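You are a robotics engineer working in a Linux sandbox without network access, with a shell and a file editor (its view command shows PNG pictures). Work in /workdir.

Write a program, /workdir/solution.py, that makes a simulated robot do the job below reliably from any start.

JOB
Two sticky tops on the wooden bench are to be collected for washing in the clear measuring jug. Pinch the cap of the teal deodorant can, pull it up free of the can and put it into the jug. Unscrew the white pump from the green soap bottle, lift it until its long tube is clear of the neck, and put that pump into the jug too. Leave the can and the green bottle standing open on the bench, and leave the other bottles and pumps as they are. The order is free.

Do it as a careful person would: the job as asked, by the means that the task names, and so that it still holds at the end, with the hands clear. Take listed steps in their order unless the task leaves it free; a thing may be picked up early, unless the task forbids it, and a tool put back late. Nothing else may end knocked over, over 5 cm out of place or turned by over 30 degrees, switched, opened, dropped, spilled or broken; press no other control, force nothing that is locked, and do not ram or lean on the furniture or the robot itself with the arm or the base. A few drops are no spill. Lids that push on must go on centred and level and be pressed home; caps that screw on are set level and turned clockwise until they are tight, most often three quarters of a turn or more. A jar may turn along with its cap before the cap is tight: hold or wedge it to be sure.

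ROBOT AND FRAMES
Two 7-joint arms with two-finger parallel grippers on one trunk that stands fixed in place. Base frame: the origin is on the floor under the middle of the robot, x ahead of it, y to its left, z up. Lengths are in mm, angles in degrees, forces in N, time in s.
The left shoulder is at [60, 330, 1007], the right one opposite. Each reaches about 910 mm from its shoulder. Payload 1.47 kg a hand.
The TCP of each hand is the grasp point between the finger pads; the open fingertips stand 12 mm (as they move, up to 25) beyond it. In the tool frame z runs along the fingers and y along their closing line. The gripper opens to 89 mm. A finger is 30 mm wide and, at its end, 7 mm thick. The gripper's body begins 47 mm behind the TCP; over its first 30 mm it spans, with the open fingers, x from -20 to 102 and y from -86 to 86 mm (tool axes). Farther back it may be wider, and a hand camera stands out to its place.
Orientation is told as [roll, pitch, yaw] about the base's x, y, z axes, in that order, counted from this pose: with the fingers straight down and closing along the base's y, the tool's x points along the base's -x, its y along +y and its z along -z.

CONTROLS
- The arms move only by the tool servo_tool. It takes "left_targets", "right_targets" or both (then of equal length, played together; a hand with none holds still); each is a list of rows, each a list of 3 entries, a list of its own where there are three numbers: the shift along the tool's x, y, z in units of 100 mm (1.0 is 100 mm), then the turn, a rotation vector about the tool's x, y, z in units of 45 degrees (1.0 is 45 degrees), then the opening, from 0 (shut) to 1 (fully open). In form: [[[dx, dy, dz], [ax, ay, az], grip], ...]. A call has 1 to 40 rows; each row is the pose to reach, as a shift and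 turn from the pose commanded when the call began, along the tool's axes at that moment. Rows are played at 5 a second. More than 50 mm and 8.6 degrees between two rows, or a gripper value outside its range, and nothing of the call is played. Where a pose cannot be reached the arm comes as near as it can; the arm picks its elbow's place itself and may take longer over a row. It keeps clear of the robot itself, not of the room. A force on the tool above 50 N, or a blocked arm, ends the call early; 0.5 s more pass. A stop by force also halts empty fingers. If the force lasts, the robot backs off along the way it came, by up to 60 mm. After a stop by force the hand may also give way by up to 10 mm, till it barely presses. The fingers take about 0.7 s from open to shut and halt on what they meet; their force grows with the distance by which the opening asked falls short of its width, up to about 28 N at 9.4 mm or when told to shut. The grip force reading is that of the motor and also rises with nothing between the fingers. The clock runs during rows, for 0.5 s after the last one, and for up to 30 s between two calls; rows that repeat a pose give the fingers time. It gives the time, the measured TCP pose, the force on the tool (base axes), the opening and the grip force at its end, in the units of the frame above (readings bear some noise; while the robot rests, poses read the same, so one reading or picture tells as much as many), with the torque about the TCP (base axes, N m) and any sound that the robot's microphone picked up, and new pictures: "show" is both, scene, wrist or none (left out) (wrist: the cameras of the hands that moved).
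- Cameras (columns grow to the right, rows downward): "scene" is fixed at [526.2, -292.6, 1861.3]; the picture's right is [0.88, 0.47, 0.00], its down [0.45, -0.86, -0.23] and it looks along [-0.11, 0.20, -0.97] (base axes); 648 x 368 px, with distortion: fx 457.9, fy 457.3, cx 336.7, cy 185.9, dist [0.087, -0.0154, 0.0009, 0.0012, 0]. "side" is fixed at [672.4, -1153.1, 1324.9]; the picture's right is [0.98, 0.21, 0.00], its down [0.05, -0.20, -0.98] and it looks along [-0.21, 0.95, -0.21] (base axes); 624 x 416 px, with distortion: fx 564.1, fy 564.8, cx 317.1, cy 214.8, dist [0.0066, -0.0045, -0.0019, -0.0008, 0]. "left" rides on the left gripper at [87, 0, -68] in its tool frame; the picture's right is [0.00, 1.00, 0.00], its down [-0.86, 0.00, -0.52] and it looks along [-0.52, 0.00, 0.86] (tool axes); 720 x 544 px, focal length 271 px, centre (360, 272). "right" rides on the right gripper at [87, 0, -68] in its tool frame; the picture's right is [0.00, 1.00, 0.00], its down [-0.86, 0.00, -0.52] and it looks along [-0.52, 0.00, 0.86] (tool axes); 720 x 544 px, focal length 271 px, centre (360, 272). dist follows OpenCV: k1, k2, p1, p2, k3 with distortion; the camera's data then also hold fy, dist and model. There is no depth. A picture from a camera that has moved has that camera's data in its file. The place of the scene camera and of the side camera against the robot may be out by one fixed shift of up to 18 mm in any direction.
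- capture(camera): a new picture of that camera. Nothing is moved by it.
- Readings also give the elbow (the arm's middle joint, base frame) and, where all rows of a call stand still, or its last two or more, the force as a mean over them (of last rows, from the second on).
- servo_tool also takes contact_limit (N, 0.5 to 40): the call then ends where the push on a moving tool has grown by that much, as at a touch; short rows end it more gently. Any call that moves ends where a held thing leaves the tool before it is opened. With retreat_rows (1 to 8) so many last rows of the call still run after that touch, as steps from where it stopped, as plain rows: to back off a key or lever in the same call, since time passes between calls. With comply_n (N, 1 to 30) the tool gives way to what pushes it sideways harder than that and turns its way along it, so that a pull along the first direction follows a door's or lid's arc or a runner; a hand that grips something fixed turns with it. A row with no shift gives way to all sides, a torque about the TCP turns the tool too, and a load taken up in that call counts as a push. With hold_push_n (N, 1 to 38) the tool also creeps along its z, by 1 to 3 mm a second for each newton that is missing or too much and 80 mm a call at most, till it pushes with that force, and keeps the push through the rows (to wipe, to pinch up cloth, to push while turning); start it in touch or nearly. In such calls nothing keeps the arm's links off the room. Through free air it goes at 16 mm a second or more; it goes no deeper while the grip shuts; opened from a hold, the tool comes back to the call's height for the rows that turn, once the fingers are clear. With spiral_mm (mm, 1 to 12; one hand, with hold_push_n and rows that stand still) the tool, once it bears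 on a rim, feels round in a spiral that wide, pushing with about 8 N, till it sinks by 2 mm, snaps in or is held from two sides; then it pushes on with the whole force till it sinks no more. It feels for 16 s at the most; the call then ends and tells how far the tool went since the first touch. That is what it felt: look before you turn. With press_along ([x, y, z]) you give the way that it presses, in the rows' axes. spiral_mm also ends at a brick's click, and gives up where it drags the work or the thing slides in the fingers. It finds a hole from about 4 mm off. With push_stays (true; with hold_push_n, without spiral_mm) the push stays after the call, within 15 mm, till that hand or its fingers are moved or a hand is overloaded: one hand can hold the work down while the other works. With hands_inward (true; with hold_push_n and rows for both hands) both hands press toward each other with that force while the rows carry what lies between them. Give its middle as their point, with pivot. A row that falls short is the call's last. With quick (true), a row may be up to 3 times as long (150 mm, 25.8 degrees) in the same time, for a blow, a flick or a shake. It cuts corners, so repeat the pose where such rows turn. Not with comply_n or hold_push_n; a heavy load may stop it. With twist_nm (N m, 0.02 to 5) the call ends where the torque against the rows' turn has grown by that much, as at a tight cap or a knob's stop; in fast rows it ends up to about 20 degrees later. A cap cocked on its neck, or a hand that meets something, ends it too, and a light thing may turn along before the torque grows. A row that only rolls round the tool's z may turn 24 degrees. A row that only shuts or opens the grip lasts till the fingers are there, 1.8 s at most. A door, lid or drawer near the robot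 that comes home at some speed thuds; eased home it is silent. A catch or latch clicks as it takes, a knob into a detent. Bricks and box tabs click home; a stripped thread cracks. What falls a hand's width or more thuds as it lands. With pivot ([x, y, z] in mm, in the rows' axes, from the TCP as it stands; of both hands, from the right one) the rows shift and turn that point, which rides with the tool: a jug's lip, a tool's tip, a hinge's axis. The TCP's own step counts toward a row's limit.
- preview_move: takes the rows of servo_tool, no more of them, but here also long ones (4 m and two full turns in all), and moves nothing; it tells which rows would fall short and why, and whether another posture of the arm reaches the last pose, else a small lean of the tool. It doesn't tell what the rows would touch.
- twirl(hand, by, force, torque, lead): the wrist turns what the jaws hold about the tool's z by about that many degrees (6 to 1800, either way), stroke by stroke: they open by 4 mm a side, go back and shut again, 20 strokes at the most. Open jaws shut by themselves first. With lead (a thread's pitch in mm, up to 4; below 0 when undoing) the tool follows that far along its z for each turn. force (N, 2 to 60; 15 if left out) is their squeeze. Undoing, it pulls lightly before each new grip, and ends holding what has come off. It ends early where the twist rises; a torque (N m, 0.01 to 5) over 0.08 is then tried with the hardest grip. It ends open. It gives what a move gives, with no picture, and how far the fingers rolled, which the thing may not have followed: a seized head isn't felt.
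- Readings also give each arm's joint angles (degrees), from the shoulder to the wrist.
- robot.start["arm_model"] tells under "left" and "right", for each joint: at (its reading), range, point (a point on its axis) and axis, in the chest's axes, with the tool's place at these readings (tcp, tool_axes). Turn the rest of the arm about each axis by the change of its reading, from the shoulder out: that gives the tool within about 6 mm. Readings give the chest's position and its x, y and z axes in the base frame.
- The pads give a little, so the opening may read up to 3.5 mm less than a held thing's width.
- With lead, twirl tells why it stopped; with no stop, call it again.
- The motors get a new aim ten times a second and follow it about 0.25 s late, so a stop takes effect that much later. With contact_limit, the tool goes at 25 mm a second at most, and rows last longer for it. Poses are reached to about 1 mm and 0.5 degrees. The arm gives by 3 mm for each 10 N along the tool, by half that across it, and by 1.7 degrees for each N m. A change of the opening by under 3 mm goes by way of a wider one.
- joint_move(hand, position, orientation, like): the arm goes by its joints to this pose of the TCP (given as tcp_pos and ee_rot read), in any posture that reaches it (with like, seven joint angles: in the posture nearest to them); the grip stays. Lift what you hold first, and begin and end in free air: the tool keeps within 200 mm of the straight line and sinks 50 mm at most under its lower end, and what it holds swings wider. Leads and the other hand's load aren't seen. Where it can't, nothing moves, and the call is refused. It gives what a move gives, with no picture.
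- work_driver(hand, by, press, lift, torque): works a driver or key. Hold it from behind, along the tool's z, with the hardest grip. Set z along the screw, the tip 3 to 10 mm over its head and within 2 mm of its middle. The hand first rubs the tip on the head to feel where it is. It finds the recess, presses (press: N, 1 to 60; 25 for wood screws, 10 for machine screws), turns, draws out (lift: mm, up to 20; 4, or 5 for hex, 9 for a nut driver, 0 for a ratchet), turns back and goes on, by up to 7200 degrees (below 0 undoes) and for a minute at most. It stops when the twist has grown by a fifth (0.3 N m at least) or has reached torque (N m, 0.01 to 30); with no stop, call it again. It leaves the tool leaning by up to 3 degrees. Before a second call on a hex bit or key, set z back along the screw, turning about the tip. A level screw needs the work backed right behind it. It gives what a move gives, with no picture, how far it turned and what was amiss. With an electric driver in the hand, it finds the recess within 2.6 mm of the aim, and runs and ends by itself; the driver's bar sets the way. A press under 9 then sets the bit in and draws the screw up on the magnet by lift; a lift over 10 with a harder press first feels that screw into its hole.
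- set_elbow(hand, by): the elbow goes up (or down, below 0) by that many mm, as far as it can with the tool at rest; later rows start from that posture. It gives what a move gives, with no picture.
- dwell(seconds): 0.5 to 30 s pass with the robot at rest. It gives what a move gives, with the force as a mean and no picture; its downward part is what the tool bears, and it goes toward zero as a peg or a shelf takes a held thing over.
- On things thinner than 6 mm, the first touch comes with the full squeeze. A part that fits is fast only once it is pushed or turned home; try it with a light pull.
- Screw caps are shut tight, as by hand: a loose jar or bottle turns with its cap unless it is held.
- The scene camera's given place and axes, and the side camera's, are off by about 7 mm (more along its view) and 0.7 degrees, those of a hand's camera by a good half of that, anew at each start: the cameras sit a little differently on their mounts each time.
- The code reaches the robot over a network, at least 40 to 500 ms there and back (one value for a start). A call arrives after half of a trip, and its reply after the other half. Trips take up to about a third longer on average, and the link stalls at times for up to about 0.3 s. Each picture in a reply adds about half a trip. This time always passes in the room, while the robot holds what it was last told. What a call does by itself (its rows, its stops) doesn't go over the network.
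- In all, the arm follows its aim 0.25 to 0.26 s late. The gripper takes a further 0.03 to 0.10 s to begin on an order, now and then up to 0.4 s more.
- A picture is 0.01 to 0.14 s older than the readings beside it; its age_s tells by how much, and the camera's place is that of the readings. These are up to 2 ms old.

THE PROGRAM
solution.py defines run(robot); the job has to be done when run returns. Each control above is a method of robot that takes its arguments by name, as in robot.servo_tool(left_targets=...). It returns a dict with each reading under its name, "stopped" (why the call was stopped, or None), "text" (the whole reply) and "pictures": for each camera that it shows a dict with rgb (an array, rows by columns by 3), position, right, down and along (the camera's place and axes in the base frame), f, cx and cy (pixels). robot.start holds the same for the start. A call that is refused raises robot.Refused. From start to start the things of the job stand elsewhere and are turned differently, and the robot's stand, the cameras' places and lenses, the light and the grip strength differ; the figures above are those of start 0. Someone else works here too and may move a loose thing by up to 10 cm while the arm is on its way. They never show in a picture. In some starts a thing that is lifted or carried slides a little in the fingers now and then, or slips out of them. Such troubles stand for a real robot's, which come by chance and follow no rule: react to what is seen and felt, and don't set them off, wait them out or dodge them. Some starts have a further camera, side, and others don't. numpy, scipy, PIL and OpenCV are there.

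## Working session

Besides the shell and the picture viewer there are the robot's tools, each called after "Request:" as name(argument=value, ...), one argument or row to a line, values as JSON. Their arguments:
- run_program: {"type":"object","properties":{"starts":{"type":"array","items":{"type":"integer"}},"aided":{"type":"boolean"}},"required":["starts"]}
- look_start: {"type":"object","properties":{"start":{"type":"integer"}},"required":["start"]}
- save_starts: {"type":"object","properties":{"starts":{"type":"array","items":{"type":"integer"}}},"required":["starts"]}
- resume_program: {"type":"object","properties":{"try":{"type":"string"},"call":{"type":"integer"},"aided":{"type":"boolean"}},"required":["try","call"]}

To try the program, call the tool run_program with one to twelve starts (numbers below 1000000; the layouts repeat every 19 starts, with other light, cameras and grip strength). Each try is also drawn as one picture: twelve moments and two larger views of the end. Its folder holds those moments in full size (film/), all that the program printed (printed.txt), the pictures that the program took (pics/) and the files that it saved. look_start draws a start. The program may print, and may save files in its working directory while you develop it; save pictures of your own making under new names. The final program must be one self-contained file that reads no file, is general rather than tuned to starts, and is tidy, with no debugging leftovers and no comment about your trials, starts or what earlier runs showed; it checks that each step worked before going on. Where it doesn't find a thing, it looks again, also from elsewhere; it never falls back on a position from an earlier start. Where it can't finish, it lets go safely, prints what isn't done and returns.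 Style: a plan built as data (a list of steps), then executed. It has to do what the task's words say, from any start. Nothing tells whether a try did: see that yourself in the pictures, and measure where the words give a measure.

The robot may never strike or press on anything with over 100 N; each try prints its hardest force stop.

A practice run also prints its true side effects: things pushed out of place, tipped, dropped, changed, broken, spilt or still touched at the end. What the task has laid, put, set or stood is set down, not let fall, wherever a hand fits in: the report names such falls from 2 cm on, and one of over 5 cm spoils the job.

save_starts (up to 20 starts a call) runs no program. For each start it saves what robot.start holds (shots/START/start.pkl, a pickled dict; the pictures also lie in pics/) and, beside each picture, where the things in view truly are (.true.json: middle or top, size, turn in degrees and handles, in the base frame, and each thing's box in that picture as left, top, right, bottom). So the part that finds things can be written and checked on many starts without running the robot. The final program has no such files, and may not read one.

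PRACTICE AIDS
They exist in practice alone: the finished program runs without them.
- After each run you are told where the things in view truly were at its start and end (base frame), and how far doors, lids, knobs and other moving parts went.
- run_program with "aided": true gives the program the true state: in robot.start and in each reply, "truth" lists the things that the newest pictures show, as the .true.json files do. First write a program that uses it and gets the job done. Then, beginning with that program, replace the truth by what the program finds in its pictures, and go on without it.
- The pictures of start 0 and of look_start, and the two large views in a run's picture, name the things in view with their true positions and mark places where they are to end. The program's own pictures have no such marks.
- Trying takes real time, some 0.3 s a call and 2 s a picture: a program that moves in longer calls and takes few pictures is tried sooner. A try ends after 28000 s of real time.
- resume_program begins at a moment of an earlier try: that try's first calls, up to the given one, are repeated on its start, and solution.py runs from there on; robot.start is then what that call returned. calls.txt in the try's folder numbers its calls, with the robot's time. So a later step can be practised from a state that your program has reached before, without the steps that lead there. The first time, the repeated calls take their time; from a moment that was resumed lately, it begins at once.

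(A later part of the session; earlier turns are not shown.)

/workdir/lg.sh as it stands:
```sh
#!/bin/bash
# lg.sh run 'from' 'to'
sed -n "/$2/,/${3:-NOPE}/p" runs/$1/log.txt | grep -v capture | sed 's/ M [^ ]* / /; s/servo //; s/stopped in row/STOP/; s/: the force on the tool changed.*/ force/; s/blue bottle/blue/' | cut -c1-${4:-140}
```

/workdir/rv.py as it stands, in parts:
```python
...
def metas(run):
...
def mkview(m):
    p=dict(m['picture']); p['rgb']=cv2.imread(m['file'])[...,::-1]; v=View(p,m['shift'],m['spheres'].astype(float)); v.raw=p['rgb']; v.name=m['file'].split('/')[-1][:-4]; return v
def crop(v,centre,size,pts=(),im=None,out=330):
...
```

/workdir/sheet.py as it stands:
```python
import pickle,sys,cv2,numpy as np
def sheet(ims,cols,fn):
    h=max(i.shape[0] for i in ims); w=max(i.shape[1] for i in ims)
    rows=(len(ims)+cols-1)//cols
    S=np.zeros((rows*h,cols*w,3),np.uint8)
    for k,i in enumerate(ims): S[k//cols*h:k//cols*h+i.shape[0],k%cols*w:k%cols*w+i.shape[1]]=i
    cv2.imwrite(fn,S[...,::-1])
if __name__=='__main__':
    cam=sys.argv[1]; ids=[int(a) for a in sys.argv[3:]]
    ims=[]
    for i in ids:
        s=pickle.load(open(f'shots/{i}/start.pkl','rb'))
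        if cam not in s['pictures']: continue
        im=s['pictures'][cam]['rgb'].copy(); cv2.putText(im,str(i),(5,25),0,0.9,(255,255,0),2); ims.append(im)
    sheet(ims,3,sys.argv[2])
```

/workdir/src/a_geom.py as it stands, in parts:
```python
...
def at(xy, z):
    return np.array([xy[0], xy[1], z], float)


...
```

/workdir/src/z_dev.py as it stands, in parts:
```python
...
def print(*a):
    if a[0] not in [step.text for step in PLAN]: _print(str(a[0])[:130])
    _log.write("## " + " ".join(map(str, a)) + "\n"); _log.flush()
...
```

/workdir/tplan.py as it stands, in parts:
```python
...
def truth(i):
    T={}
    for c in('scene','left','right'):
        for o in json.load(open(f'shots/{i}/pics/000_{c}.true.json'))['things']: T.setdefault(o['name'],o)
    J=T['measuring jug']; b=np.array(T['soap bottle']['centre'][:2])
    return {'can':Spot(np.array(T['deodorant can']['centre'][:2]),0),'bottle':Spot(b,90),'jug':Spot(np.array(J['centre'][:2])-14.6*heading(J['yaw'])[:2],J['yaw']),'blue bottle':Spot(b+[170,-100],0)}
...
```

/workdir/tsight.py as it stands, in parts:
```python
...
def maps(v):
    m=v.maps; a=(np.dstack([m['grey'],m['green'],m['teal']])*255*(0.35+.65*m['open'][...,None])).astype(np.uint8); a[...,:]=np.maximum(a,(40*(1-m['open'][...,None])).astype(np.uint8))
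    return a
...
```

```bash
cd /workdir && grep -c Setback runs/010*/log.txt | tr '\n' ' '; ./lg.sh 010_start100 '## grip the collar' '## leave the bottle' 130 | grep -v 'soap bottle' | head -120
```

```text
runs/010_start100/log.txt:0 runs/010_start101/log.txt:0 runs/010_start102/log.txt:0 runs/010_start103/log.txt:0 runs/010_start104/log.txt:0 runs/010_start105/log.txt:0 runs/010_start106/log.txt:0 runs/010_start107/log.txt:0 runs/010_start108/log.txt:0 runs/010_start109/log.txt:0 runs/010_start110/log.txt:0 runs/010_start111/log.txt:0 ## grip the collar of the pump
59 t90 joint l p 501.4,224.9,1134.9 r 0,-0,90 F -0.2,-1.1,0.1 w 88.5 q -1,-3,14,93,1,90,-78 | 0,0,0 w 57.5 
60 t92 l p 501.3,224.9,1134.9 r 0,-0,90 F -0.8,0.2,-0.3 w 52.1 q -1,-3,14,93,1,90,-77 | -0,-0,-0 w 57.5 
61 t94 l p 500.2,229.9,1035.8 r 0,-0,90 F 0.1,0.0,0.5 w 52.1 q -1,-5,14,111,1,74,-78 | -0,0,1 w 57.5 
62 t96 l p 501.7,229.5,973.6 r 0,-0,90 F -0.2,-0.1,-0.3 w 52.1 q -1,-3,14,119,1,64,-78 | 0,1,-0 w 57.5 
63 t98 l p 501.3,229.4,974.0 r 0,-0,90 F -2.2,-1.0,1.0 w 31.1 q -1,-3,14,119,1,64,-78 | 1,0,0 w 57.5 
64 t99 l p 501.0,229.4,974.1 r 0,-0,90 F -1.5,0.4,1.3 w 31.1 q -1,-3,14,119,1,64,-78 | 3,0,0 w 57.5 
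65 t100 l p 500.6,229.3,974.8 r 0,-0,90 F -2.1,1.0,-1.2 w 31.1 q -1,-3,14,119,1,64,-78 | 1,-0,1 w 57.5 
66 t102 l p 500.3,229.3,975.0 r 0,-0,90 F -0.7,0.1,-1.7 w 31.1 q -1,-4,14,119,1,64,-78 | 1,-0,2 w 57.5 
## unscrew the pump and lift its tube clear
67 t103 l p 499.7,230.1,975.2 r 0,0,130 F -0.4,0.1,-2.0 w 31.1 q -2,-4,14,120,1,64,-38 | -1,2,2 w 57.5 
68 t104 l p 500.0,230.6,974.8 r 0,0,130 F 0.2,-2.2,-2.1 w 31.1 q -2,-4,14,120,1,64,-38 | 0,2,1 w 57.5 
69 t105 l p 499.4,229.8,974.6 r 0,0,130 F 1.1,-1.0,0.4 w 31.1 q -2,-4,14,120,1,64,-38 | -2,1,1 w 57.5 
70 t107 l p 499.0,230.5,975.3 r 0,0,-180 F 2.4,-0.9,-0.2 w 31.1 q -3,-4,16,120,1,64,12 | -3,0,-0 w 57.5 
71 t108 l p 500.1,230.2,975.0 r 0,0,-180 F 1.9,-0.9,1.8 w 31.1 q -3,-4,16,120,1,64,12 | -2,1,1 w 57.5 
72 t109 l p 501.2,229.9,974.8 r 0,-0,-180 F -0.1,-1.4,0.5 w 31.1 q -3,-4,16,120,1,64,12 | 0,0,0 w 57.5 
73 t111 l p 500.2,230.7,975.9 r 0,0,-90 F -1.4,1.3,0.6 w 31.1 q -5,-4,18,120,1,64,102 | 2,-1,-1 w 57.5 
74 t112 l p 500.2,230.7,975.9 r 0,0,-90 F -2.3,2.1,0.9 w 31.1 q -5,-4,18,120,1,64,102 | 2,-2,-1 w 57.5 
75 t113 l p 499.7,231.1,976.3 r 0,0,-90 F -1.1,0.9,-0.8 w 31.1 q -5,-4,17,120,1,64,102 | 1,-1,1 w 57.5 
76 t115 l p 499.8,231.1,979.1 r 0,0,-90 F 0.0,2.0,-4.9 w 31.1 q -5,-4,18,120,1,64,102 | -1,-2,4 w 57.5 
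77 t116 l p 500.4,230.3,976.8 r 0,0,-90 F -0.6,1.6,-1.8 w 31.1 q -5,-4,18,120,1,64,102 | 1,-1,1 w 57.5 
78 t118 l p 500.2,230.4,977.4 r 0,0,-90 F -0.3,-0.6,-0.2 w 52.4 q -5,-4,18,120,1,64,102 | 0,0,-0 w 57.5 
79 t118 l p 500.0,232.4,1032.4 r 0,0,-90 F 0.5,-0.1,0.4 w 52.4 q -5,-6,17,112,2,73,101 | -0,-0,-0 w 57.5 
80 t121 l p 499.9,231.3,1031.0 r 0,-0,90 F -1.2,1.1,-0.5 w 52.4 q 3,-5,9,112,1,73,-78 | -0,0,-0 w 57.5 
81 t123 l p 497.4,230.8,976.7 r 0,-0,90 F -0.3,-1.0,-0.2 w 52.4 q 4,-4,9,120,1,64,-78 | 1,0,-1 w 57.5 
82 t125 l p 498.3,231.0,976.9 r -0,-0,90 F 2.9,0.8,0.5 w 31.2 q 4,-4,9,120,1,64,-78 | -2,0,-0 w 57.5 
83 t126 l p 498.7,230.7,977.3 r -0,0,130 F -0.3,1.0,1.0 w 31.2 q 2,-4,10,120,1,64,-38 | -0,-1,-1 w 57.5 
84 t128 l p 499.0,230.5,977.9 r 0,-0,-180 F -2.1,-0.7,0.2 w 31.2 q 1,-4,11,120,1,64,12 | 1,-0,-1 w 57.5 
85 t129 l p 499.0,230.5,977.8 r 0,-0,-180 F -1.0,-1.0,-0.2 w 31.2 q 1,-4,11,120,1,64,12 | 2,1,-1 w 57.5 
86 t131 l p 499.5,230.5,979.1 r 0,0,-90 F 1.3,-1.6,-1.0 w 31.2 q -2,-4,14,120,1,64,102 | -1,3,1 w 57.5 
87 t132 l p 499.7,230.4,978.8 r 0,-0,-90 F 0.6,-3.1,-0.7 w 31.2 q -2,-4,14,120,1,64,102 | 0,3,0 w 57.5 
88 t134 l p 499.7,229.6,979.2 r 0,-0,-90 F 0.2,-1.3,-1.0 w 31.2 q -2,-4,14,120,1,64,102 | -1,2,1 w 57.5 
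89 t135 l p 500.6,230.1,982.0 r 0,0,-90 F -0.7,-1.7,-4.7 w 31.2 q -2,-4,14,119,1,65,102 | 0,1,4 w 57.5 
90 t136 l p 500.0,230.0,978.7 r 0,-0,-90 F -1.2,-2.7,-1.1 w 31.2 q -2,-4,14,120,1,64,102 | 1,2,0 w 57.5 
91 t137 l p 499.9,230.2,978.7 r 0,-0,-90 F 0.5,1.0,-0.4 w 52.8 q -2,-4,14,120,1,64,102 | 0,0,-1 w 57.5 
92 t138 l p 498.9,228.2,1034.1 r 0,-0,-90 F 0.9,0.0,0.5 w 52.8 q -2,-6,14,112,2,73,102 | 0,-0,0 w 57.5 
93 t141 l p 500.0,229.4,1033.1 r 0,-0,90 F 0.3,-0.3,-0.2 w 52.8 q 6,-5,6,112,0,73,-78 | -1,-0,0 w 57.5 
94 t143 l p 498.0,228.8,978.5 r 0,-0,90 F -0.6,-0.5,0.6 w 52.8 q 6,-4,6,120,0,64,-77 | -0,-1,-0 w 57.5 
95 t145 l p 498.0,228.6,978.8 r -0,-0,90 F 1.9,0.4,0.6 w 31.1 q 6,-4,6,120,0,64,-77 | -2,-0,0 w 57.5 
96 t146 l p 500.0,228.9,979.2 r -0,0,130 F 1.1,1.2,1.4 w 31.1 q 5,-4,8,119,0,64,-38 | -2,-1,-2 w 57.5 
97 t148 l p 499.8,229.4,979.4 r -0,0,130 F 1.3,-0.9,0.7 w 31.1 q 5,-4,8,120,0,64,-38 | -2,0,0 w 57.5 
98 t149 l p 500.1,230.3,980.1 r -0,0,180 F 3.5,1.7,0.2 w 31.1 q 4,-4,9,120,0,64,12 | -5,0,-1 w 57.5 
99 t150 l p 500.1,230.3,980.1 r -0,0,180 F 3.2,0.4,0.3 w 31.1 q 4,-4,9,120,0,64,12 | -4,-0,-1 w 57.5 
100 t152 l p 501.4,229.9,979.9 r -0,0,180 F 0.9,0.5,0.1 w 31.1 q 4,-4,9,119,0,65,12 | 0,-1,-0 w 57.5 
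101 t154 l p 501.8,231.0,981.5 r 0,0,-90 F -3.6,2.2,-0.6 w 31.1 q 1,-4,11,119,1,65,102 | 3,-2,1 w 57.5 
102 t155 l p 500.2,231.3,980.9 r 0,0,-90 F -0.7,1.9,-1.0 w 31.1 q 1,-4,11,119,1,65,102 | 0,-3,-0 w 57.5 
103 t156 l p 500.0,231.7,980.8 r 0,0,-90 F -2.0,1.4,0.3 w 31.1 q 1,-4,11,119,1,65,102 | 0,-2,-0 w 57.5 
104 t157 l p 499.6,232.5,980.7 r 0,0,-90 F -0.4,0.9,0.0 w 31.1 q 1,-4,11,119,1,65,102 | 2,-0,-1 w 57.5 
105 t159 l p 499.7,232.6,984.1 r 0,0,-90 F 0.8,0.3,-4.4 w 31.1 q 1,-4,11,119,1,65,102 | -0,-0,3 w 57.5 
106 t159 l p 499.8,232.4,981.4 r 0,0,-90 F 0.8,-0.4,-1.9 w 31.1 q 1,-4,11,119,1,65,102 | 0,-0,2 w 57.5 
107 t161 l p 499.8,232.3,981.4 r 0,0,-90 F 0.4,-0.2,-0.2 w 52.2 q 1,-4,11,119,1,65,102 | 0,1,-1 w 57.5 
108 t162 l p 498.9,230.6,1037.9 r 0,0,-90 F 0.0,0.0,-0.2 w 52.2 q 1,-6,11,112,1,74,102 | -0,-1,-1 w 57.5 
109 t164 l p 500.7,232.4,1035.9 r 0,-0,90 F -0.5,-0.2,0.5 w 52.2 q 9,-5,4,112,0,74,-78 | 1,0,-0 w 57.5 
110 t167 l p 500.1,235.3,980.4 r 0,-0,90 F -0.2,0.6,-1.0 w 52.2 q 8,-4,4,119,0,65,-78 | -0,-0,-0 w 57.5 
111 t169 l p 500.1,235.2,980.3 r 0,-0,90 F -0.6,-0.5,0.0 w 31.1 q 8,-4,4,119,0,65,-78 | -1,0,-0 w 57.5 
112 t170 l p 499.3,233.1,980.9 r -0,-0,130 F -2.5,0.5,1.1 w 31.1 q 7,-4,5,119,0,65,-37 | 3,0,-0 w 57.5 
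113 t171 l p 498.3,233.5,981.0 r 0,0,130 F -1.9,0.8,-0.1 w 31.1 q 7,-4,5,120,0,65,-38 | 2,-0,0 w 57.5 
114 t172 l p 498.3,233.6,981.1 r 0,0,130 F -2.6,0.1,-0.9 w 31.1 q 7,-4,5,120,0,65,-38 | 2,-0,0 w 57.5 
115 t174 l p 498.3,233.6,981.1 r 0,0,130 F -2.3,1.3,-0.2 w 31.1 q 7,-4,5,120,0,65,-38 | 2,-1,-1 w 57.5 
116 t175 l p 497.4,234.2,980.6 r -0,0,130 F -1.6,0.9,0.4 w 31.1 q 7,-5,5,120,0,65,-38 | 1,-1,0 w 57.5 
117 t176 l p 496.3,232.1,981.5 r 0,0,-180 F -2.7,-1.7,-0.2 w 31.1 q 6,-5,7,120,1,65,12 | 2,1,-0 w 57.5 
118 t178 l p 496.3,232.1,981.5 r 0,0,-180 F -3.2,-2.1,-0.3 w 31.1 q 6,-5,7,120,1,65,12 | 2,2,0 w 57.5 
119 t179 l p 496.1,231.7,981.9 r 0,0,180 F -0.8,-1.0,-0.5 w 31.1 q 6,-5,7,120,1,65,12 | 2,2,-0 w 57.5 
120 t181 l p 495.8,230.5,982.2 r 0,-0,-90 F 0.5,-5.1,-0.4 w 31.1 q 2,-5,10,120,1,64,102 | -1,4,0 w 57.5 
121 t182 l p 496.5,229.7,982.3 r 0,-0,-90 F 1.2,-3.6,-0.1 w 31.1 q 2,-5,10,120,1,64,102 | -1,4,-0 w 57.5 
122 t183 l p 496.8,228.8,982.7 r 0,-0,-90 F 2.7,-1.5,-0.7 w 31.1 q 2,-5,10,120,1,65,102 | -2,2,-1 w 57.5 
123 t184 l p 497.3,227.9,982.0 r 0,-0,-90 F 1.6,-1.9,-1.1 w 31.1 q 2,-5,10,120,1,65,102 | -1,1,-0 w 57.5 
124 t185 l p 498.7,227.7,982.6 r 0,-0,-90 F 0.6,-2.2,-0.7 w 31.1 q 2,-4,10,119,1,65,102 | -1,1,-1 w 57.5 
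125 t187 l p 498.3,228.2,985.8 r 0,-0,-90 F 0.8,-2.4,-1.5 w 31.1 q 2,-5,10,119,1,65,102 | -1,2,-0 w 57.5 
126 t188 l p 498.4,228.4,983.4 r 0,-0,-90 F 1.1,-1.4,0.4 w 31.1 q 2,-5,10,120,1,65,102 | -1,1,-0 w 57.5 
127 t189 l p 498.6,228.5,982.0 r 0,0,-90 F 0.3,-0.5,-0.5 w 52.4 q 2,-4,10,119,1,65,102 | 0,0,0 w 57.5 
128 t190 l p 498.7,229.8,1035.4 r 0,0,-90 F -0.7,0.0,0.2 w 52.4 q 2,-6,10,112,1,74,102 | 0,-0,-0 w 57.5 
129 t192 l p 497.3,228.6,1037.9 r 0,0,90 F 0.5,0.9,-0.1 w 52.4 q 10,-6,2,112,0,74,-78 | -0,-1,-0 w 57.5 
130 t195 l p 495.8,227.5,979.4 r 0,0,90 F 1.1,0.3,0.8 w 52.4 q 10,-4,3,120,0,65,-77 | 0,1,-1 w 57.5 
131 t197 l p 496.3,227.1,980.2 r -0,0,90 F 2.4,-0.3,-0.2 w 31.2 q 10,-5,3,120,0,64,-77 | -3,0,0 w 57.5 
132 t198 l p 498.5,228.1,981.7 r -0,0,130 F 4.2,0.3,0.5 w 31.2 q 9,-5,4,120,0,64,-37 | -4,-1,-1 w 57.5 
133 t199 l p 499.4,228.1,982.1 r -0,0,130 F 2.2,0.7,-0.3 w 31.2 q 9,-4,4,119,0,65,-37 | -4,-0,0 w 57.5 
134 t200 l p 500.2,227.7,981.6 r -0,0,130 F 1.9,-0.8,0.4 w 31.2 q 9,-4,4,119,0,64,-37 | -3,1,-0 w 57.5 
135 t202 l p 500.5,228.0,982.5 r -0,0,130 F 2.2,-1.1,-1.8 w 31.2 q 9,-4,4,119,0,65,-37 | -2,1,0 w 57.5 
136 t203 l p 500.9,227.7,981.4 r -0,0,130 F 2.4,-1.9,0.3 w 31.2 q 9,-4,4,119,0,65,-37 | -3,0,-1 w 57.5 
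137 t204 l p 500.9,228.7,982.2 r 0,-0,-180 F 3.3,1.7,0.2 w 31.2 q 7,-4,5,119,0,65,13 | -3,-1,-1 w 57.5 
138 t206 l p 501.7,228.3,982.5 r -0,0,-180 F 0.5,2.3,0.4 w 31.2 q 7,-4,6,118,0,65,13 | -1,-2,-0 w 57.5 
139 t207 l p 501.6,228.8,983.0 r 0,0,-180 F 0.8,0.6,0.2 w 31.2 q 7,-4,5,118,0,65,13 | 0,-1,0 w 57.5 
140 t209 l p 501.3,230.6,983.2 r 0,0,-90 F -0.1,3.2,-0.3 w 31.2 q 5,-4,8,119,0,65,103 | -1,-3,-0 w 57.5 
141 t210 l p 501.0,230.8,983.2 r 0,0,-90 F -0.8,2.7,0.0 w 31.2 q 5,-4,8,119,0,65,103 | -1,-3,-0 w 57.5 
142 t211 l p 500.3,231.3,983.3 r 0,0,-90 F 0.0,2.3,0.4 w 31.2 q 5,-4,8,119,0,65,103 | 1,-2,-0 w 57.5 
143 t212 l p 500.3,232.1,982.9 r 0,0,-90 F -0.4,2.7,-0.2 w 31.2 q 5,-4,8,119,0,65,102 | 1,-2,-1 w 57.5 
144 t213 l p 500.2,232.1,983.0 r 0,0,-90 F -0.6,3.0,0.0 w 31.2 q 5,-4,8,119,0,65,102 | 1,-2,-1 w 57.5 
145 t215 l p 500.2,232.1,985.7 r 0,0,-90 F -0.2,2.1,-2.0 w 31.2 q 5,-4,8,118,0,66,102 | 1,-2,2 w 57.5 
146 t216 l p 501.0,232.1,984.0 r 0,0,-90 F -2.8,1.6,0.5 w 31.2 q 5,-4,8,119,0,65,102 | 2,-2,-1 w 57.5 
147 t217 l p 501.8,232.1,983.8 r 0,0,-90 F -0.7,-0.2,0.0 w 52.3 q 4,-4,8,118,0,65,102 | -1,-1,0 w 57.5 
148 t219 l p 501.3,232.8,1037.9 r 0,0,-90 F -0.7,-0.9,-0.1 w 52.3 q 4,-5,8,111,0,74,102 | 0,0,-0 w 57.5 
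149 t221 l p 501.1,232.7,1037.9 r -0,0,90 F 0.1,-0.7,0.9 w 52.3 q 11,-5,1,111,0,74,-78 | 0,-0,-1 w 57.5 
150 t224 l p 503.5,233.2,982.1 r 0,0,90 F 0.2,0.4,0.8 w 52.3 q 11,-4,1,118,0,65,-78 | 0,-0,-0 w 57.5 
151 t225 l p 502.0,232.5,982.8 r 0,0,90 F -3.0,-0.3,1.1 w 31.5 q 11,-4,1,118,0,66,-78 | 3,1,-2 w 57.5 
152 t227 l p 500.6,232.0,983.2 r 0,-0,130 F -3.4,-1.1,1.0 w 31.5 q 10,-4,2,119,0,66,-37 | 2,1,-2 w 57.5 
153 t228 l p 500.0,231.6,983.8 r -0,-0,130 F -3.4,0.1,0.3 w 31.5 q 10,-4,3,119,-0,66,-37 | 2,1,-0 w 57.5 
154 t229 l p 499.4,232.1,984.5 r -0,-0,130 F -2.7,0.6,-1.1 w 31.5 q 10,-4,3,119,-0,66,-37 | 2,-1,0 w 57.5 
155 t230 l p 499.0,232.4,984.2 r -0,-0,130 F -2.7,0.6,-0.8 w 31.5 q 10,-4,2,119,-0,66,-38 | 2,-1,0 w 57.5 
156 t231 l p 498.2,231.9,983.9 r -0,-0,130 F -2.0,0.9,0.2 w 31.5 q 10,-4,3,119,-0,65,-37 | 1,-1,0 w 57.5 
157 t233 l p 497.1,231.9,984.3 r 0,-0,180 F -1.0,-1.5,0.1 w 31.5 q 8,-5,4,119,0,66,12 | 2,3,-1 w 57.5 
158 t235 l p 497.1,231.8,986.2 r 0,-0,-90 F 0.4,-2.4,-0.8 w 31.5 q 5,-5,8,119,1,66,102 | -1,2,0 w 57.5 
159 t236 l p 497.2,231.8,986.2 r 0,-0,-90 F -0.3,-2.8,0.5 w 31.5 q 5,-5,8,119,1,66,102 | -1,3,-1 w 57.5 
160 t237 l p 497.6,230.7,985.8 r -0,-0,-90 F 0.9,-1.7,0.7 w 31.5 q 5,-5,8,119,1,66,102 | -1,3,0 w 57.5 
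161 t238 l p 498.0,230.2,986.3 r -0,-0,-90 F 0.8,-2.8,-0.8 w 31.5 q 5,-4,8,119,1,66,102 | -1,2,0 w 57.5 
162 t240 l p 498.0,230.2,986.3 r -0,-0,-90 F 1.4,-3.0,-0.4 w 31.5 q 5,-4,8,119,1,66,102 | -1,2,-0 w 57.5 
163 t241 l p 497.5,229.8,989.3 r -0,-0,-90 F 2.3,-2.7,-1.6 w 31.5 q 5,-5,8,118,1,66,102 | -2,2,-0 w 57.5 
164 t242 l p 497.9,229.5,986.7 r 0,-0,-90 F 1.6,-2.5,-0.2 w 31.5 q 5,-5,8,119,1,66,102 | -1,2,0 w 57.5 
165 t243 l p 497.3,230.5,985.8 r 0,-0,-90 F -0.1,-0.5,-0.2 w 51.7 q 5,-5,8,119,1,66,102 | -1,-0,-0 w 57.5 
166 t244 l p 496.9,230.0,1039.3 r 0,-0,-90 F -0.2,0.3,0.4 w 51.7 q 5,-6,8,112,1,74,102 | 0,1,-1 w 57.5 
167 t246 l p 498.1,229.9,1040.2 r -0,-0,90 F 0.4,-0.1,0.1 w 51.7 q 12,-6,1,111,-0,74,-77 | -0,-0,-1 w 57.5 
168 t249 l p 499.1,230.9,986.5 r 0,-0,90 F 0.3,-0.2,-0.1 w 51.7 q 12,-4,1,119,-0,66,-77 | -0,-0,-1 w 57.5 
169 t251 l p 499.2,230.9,986.8 r -0,-0,90 F 0.5,-0.6,-0.2 w 31.3 q 12,-4,1,119,-0,66,-77 | 0,1,0 w 57.5 
170 t252 l p 499.5,229.7,986.7 r -0,0,130 F 0.3,-0.8,2.5 w 31.3 q 11,-4,2,119,0,66,-38 | -1,0,-2 w 56.7 
171 t254 l p 499.1,229.3,987.2 r -0,0,130 F 2.2,0.5,1.4 w 31.3 q 11,-5,2,119,0,66,-38 | -3,-1,-2 w 56.7 
172 t255 l p 499.4,229.2,987.5 r -0,0,130 F 1.4,0.2,0.5 w 31.3 q 11,-4,2,119,0,66,-38 | -1,-1,-1 w 56.7 
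173 t256 l p 498.2,230.1,987.3 r 0,-0,179 F -1.9,-0.8,1.4 w 31.4 q 9,-4,4,118,0,66,12 | 3,0,-2 w 56.5 
174 t257 l p 497.7,230.4,987.9 r -0,-0,179 F -2.7,-0.3,0.8 w 31.4 q 9,-5,4,119,0,66,12 | 2,-0,-3 w 56.5 
175 t259 l p 497.2,230.4,988.6 r -0,0,179 F -2.0,0.7,-1.1 w 31.4 q 9,-5,4,119,0,66,12 | 2,-1,0 w 56.5 
176 t260 l p 496.9,230.5,988.2 r -0,0,179 F -0.9,0.4,-0.9 w 31.4 q 9,-5,4,119,0,66,12 | 1,-2,-0 w 56.5 
```

```bash
cd /workdir && ./lg.sh 010_start100 '^177 ' '' 130 | head -40; for r in runs/0{08,09,10}_*; do echo -n "${r#runs/}: "; python3 - $r/log.txt <<'E'
import sys,re
L=[l for l in open(sys.argv[1])]; on=False; prev=None; out=[]
for l in L:
    if l.startswith('## unscrew'): on=True
    elif l.startswith('##'): on=False
    m=re.match(r'\d+ t\d+ servo \w p (\S+) r (\S+) F (\S+) M (\S+) w (\S+)',l)
    if not m or not on: continue
    z=float(m[1].split(',')[2]); F=[float(a) for a in m[3].split(',')]
    if prev and 2.2<z-prev[0]<6 and float(m[5])<35 and abs(float(m[2].split(',')[2])-prev[2])%358<3: out.append(f'{prev[1]:.1f}>{F[2]:.1f}')
    prev=(z,F[2],float(m[2].split(',')[2]))
print(' '.join(out))
E
done
```

```text
177 t262 l p 497.6,227.9,989.6 r 0,-0,-91 F 0.8,-3.0,-1.1 w 31.4 q 5,-5,8,119,1,66,102 | -1,2,1 w 56.5 
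178 t263 l p 497.8,228.1,989.0 r 0,-0,-91 F 0.7,-4.0,-0.8 w 31.4 q 5,-5,8,119,1,66,102 | -0,4,-0 w 56.5 
179 t264 l p 498.2,226.9,989.3 r 0,-0,-91 F 1.2,-2.3,-1.2 w 31.4 q 5,-5,8,118,1,66,102 | -1,2,0 w 56.5 
180 t265 l p 498.4,226.0,988.7 r 0,-0,-91 F 2.1,-2.7,0.6 w 31.4 q 6,-5,8,118,1,66,102 | -1,2,-1 w 56.5 
181 t266 l p 498.8,225.6,988.8 r 0,-0,-91 F 2.4,-1.9,1.0 w 31.4 q 6,-4,8,118,1,66,102 | -1,2,-1 w 56.5 
182 t268 l p 499.1,225.7,992.9 r 0,0,-90 F 1.5,-1.0,-0.4 w 31.4 q 6,-4,8,118,1,67,103 | -1,1,-1 w 56.5 
183 t270 l p 498.4,225.8,1021.3 r 0,0,-90 F -0.1,-1.8,-1.1 w 31.4 q 5,-5,8,114,1,71,102 | -0,1,0 w 56.5 
184 t272 l p 499.7,225.9,1135.7 r 0,0,-90 F -0.1,0.6,0.1 w 31.4 q 5,-4,8,93,0,90,103 | 0,-0,-0 w 56.5 
## leave the bottle standing
185 t273 l p 533.2,205.1,1135.8 r 0,0,-90 F -0.2,0.3,0.3 w 31.4 q 6,4,9,84,-1,92,105 | 1,-0,0 w 56.5 
186 t274 r p 491.6,226.0,908.5 r 0,86,-150 F 0.4,0.2,0.4 w 56.5 q 57,34,3,110,-143,56,157 | -0,1,-0 w 31.4 ["STOP 3 (right hand) f
187 t276 r p 491.6,226.0,908.5 r 0,86,-150 F 0.3,-0.5,0.2 w 88.7 q 57,34,3,110,-143,56,157 | -0,-0,-0 w 31.4 
188 t278 r p 444.5,199.5,1134.5 r 0,86,-150 F -0.6,0.3,-0.1 w 88.7 q 55,4,6,114,-124,38,132 | -2,-0,0 w 31.4 
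189 t282 joint r p 370.2,-460.2,1270.6 r 0,-22,55 F 0.4,0.5,-0.1 w 88.7 q -40,-18,-1,87,24,111,94 | -1,-1,-0 w 31.4 
## put the pump into the jug
      SEEN bottle 498.4,227.6 90; jug 513.2,-132.3 18; blue 685.6,108.1 -180 cap 517,-119
192 t288 l p 512.9,-140.5,1126.2 r -0,-14,-90 F -0.9,0.3,-0.3 w 31.4 q 34,37,18,43,-2,91,137 | 1,0,0 w 88.7 
      SEEN bottle 504.1,237.5 90; jug 511.7,-134.5 18; blue 675.7,147.5 -180 cap 513,-129
195 t289 l p 511.1,-142.3,1127.3 r -0,-14,-90 F -0.5,-0.3,-0.5 w 31.4 q 34,37,18,42,-2,91,138 | 1,0,-1 w 88.7 
196 t295 l p 510.7,-143.1,992.5 r -0,-14,-90 F 0.1,-0.4,0.5 w 31.4 q 30,30,18,77,1,64,134 | -0,0,0 w 88.7 
197 t298 l p 510.3,-142.2,976.6 r -0,-14,-90 F 0.4,0.8,0.3 w 31.4 q 30,30,18,80,1,62,134 | 0,-0,-0 w 88.7 ["STOP 10 (left hand) fo
198 t298 l p 510.7,-143.1,978.6 r -0,-14,-90 F 0.5,0.8,0.3 w 31.4 q 30,30,18,79,1,62,134 | 0,-1,-0 w 88.7 
199 t300 l p 510.8,-143.1,978.7 r -0,-14,-90 F 0.0,-1.4,0.4 w 40.9 q 30,30,18,79,1,62,134 | 0,1,-1 w 88.7 
200 t302 l p 511.1,-141.7,1125.2 r 0,-14,-90 F -0.6,-0.9,0.4 w 40.9 q 35,36,17,44,-0,90,137 | -0,1,-0 w 88.7 
      SEEN bottle 503.4,235.3 90; jug 512.4,-135.3 18; blue 684.9,153.1 -180
203 t304 joint l p 369.6,460.4,1270.0 r 0,-22,-55 F -0.5,0.3,0.4 w 40.9 q -39,-18,-1,86,23,111,93 | 1,-0,-0 w 88.7 
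204 t306 l p 369.9,460.1,1269.9 r -0,-22,-55 F -1.1,0.3,-0.2 w 88.3 q -39,-17,-1,86,23,112,93 | -0,1,0 w 88.7 
## {'cap': 'in the jug', 'pump': 'in the jug'}
008_start17: 0.7>-3.3 -0.1>-4.5 -0.4>-4.6 0.4>-1.3
008_start2: -1.0>-3.7 -0.3>-4.0 1.3>-3.8 0.0>-0.4
008_start3: 0.6>-4.2 0.1>-4.6 -0.3>-4.0 0.4>-0.7
008_start4: -0.6>-5.0 -0.7>-4.2 0.0>-0.2
008_start5: -1.7>-6.3 -1.8>-6.7 0.6>-0.5
008_start6: -0.9>-5.3 -0.1>-4.4 -0.2>-0.3
008_start7: 0.4>-3.9 -0.3>-4.3 0.2>0.6
008_start8: 0.4>-4.8 0.4>-4.3 0.6>-3.7 0.3>0.0
009_start10: 0.4>-3.8 -0.6>-4.4 -0.3>-4.6 0.0>-0.6
009_start1000: 
009_start11: 
009_start12: 0.0>-4.2 -0.9>-0.1
009_start13: 1.2>-4.2 -0.7>-4.2 -0.7>-5.2 0.2>-0.4
009_start14: 0.3>-3.7 -1.6>-5.6 -0.3>0.5
009_start15: -0.4>-3.7 0.3>-3.4 -0.5>-3.1 0.4>-0.5
009_start16: -0.6>-3.0 -0.9>-4.4 0.7>-5.3 0.0>-0.7
009_start18: -0.8>-4.4 -0.4>-5.2 -0.8>-3.7 0.0>0.0
009_start2001: 
009_start3002: 0.3>-5.1 -1.4>-5.6 0.5>-4.0 0.0>-0.2
009_start9: 0.8>-4.9 0.7>-3.2 0.0>-3.5 -0.3>-0.1
010_start100: -0.8>-4.9 -1.0>-4.7 0.0>-4.4 -0.7>-1.5 0.0>-2.0 -0.4>-1.6 1.0>-0.4
010_start101: -1.3>-5.8 -1.4>-4.7
010_start102: 0.3>-0.3
010_start103: -0.3>-4.3 -0.1>-4.4 -0.5>0.2
010_start104: -0.1>-3.8 -1.6>-4.0 0.6>-3.0 -0.2>-0.2
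010_start105: 0.1>-5.1 0.1>-3.9 -1.0>-1.3
010_start106: 0.8>-3.5 1.1>-4.0 -1.5>-4.6 0.0>-0.1
010_start107: -0.2>-3.8 -0.3>-3.5 -0.1>-0.1
010_start108: -0.5>-5.8 -0.1>-3.7 -0.5>-0.3
010_start109: -1.1>-6.3 0.7>-3.8 1.1>-4.0 -0.1>0.1
010_start110: -0.4>-7.4 -0.7>-6.5 0.0>-0.1
010_start111: 0.6>-6.1 -0.5>-5.0 -0.2>0.6
```

```bash
cd /workdir && cat > /tmp/a.py <<'E'
exec(open('rv.py').read())
from tplan import truth
ims=[]
for st in (100,101,102,104,108,109):
    M=metas(f'010_start{st}'); J=truth(st%19)['jug']; row=[]
    for m in M[-2:]:
        v=mkview(m); row+=[crop(v,at(J.xy,950),100,out=240),crop(v,at(J.xy,950),100,[],v.maps['white']*.8+.2*v.maps['open'],out=240)]
    row+=[crop(mkview(M[-4]),at(J.xy,950),100,out=240)]
    ims.append(np.hstack(row))
cv2.imwrite('v/a.png',np.vstack(ims)[...,::-1])
E
python3 /tmp/a.py
```

```text
(no output)
```

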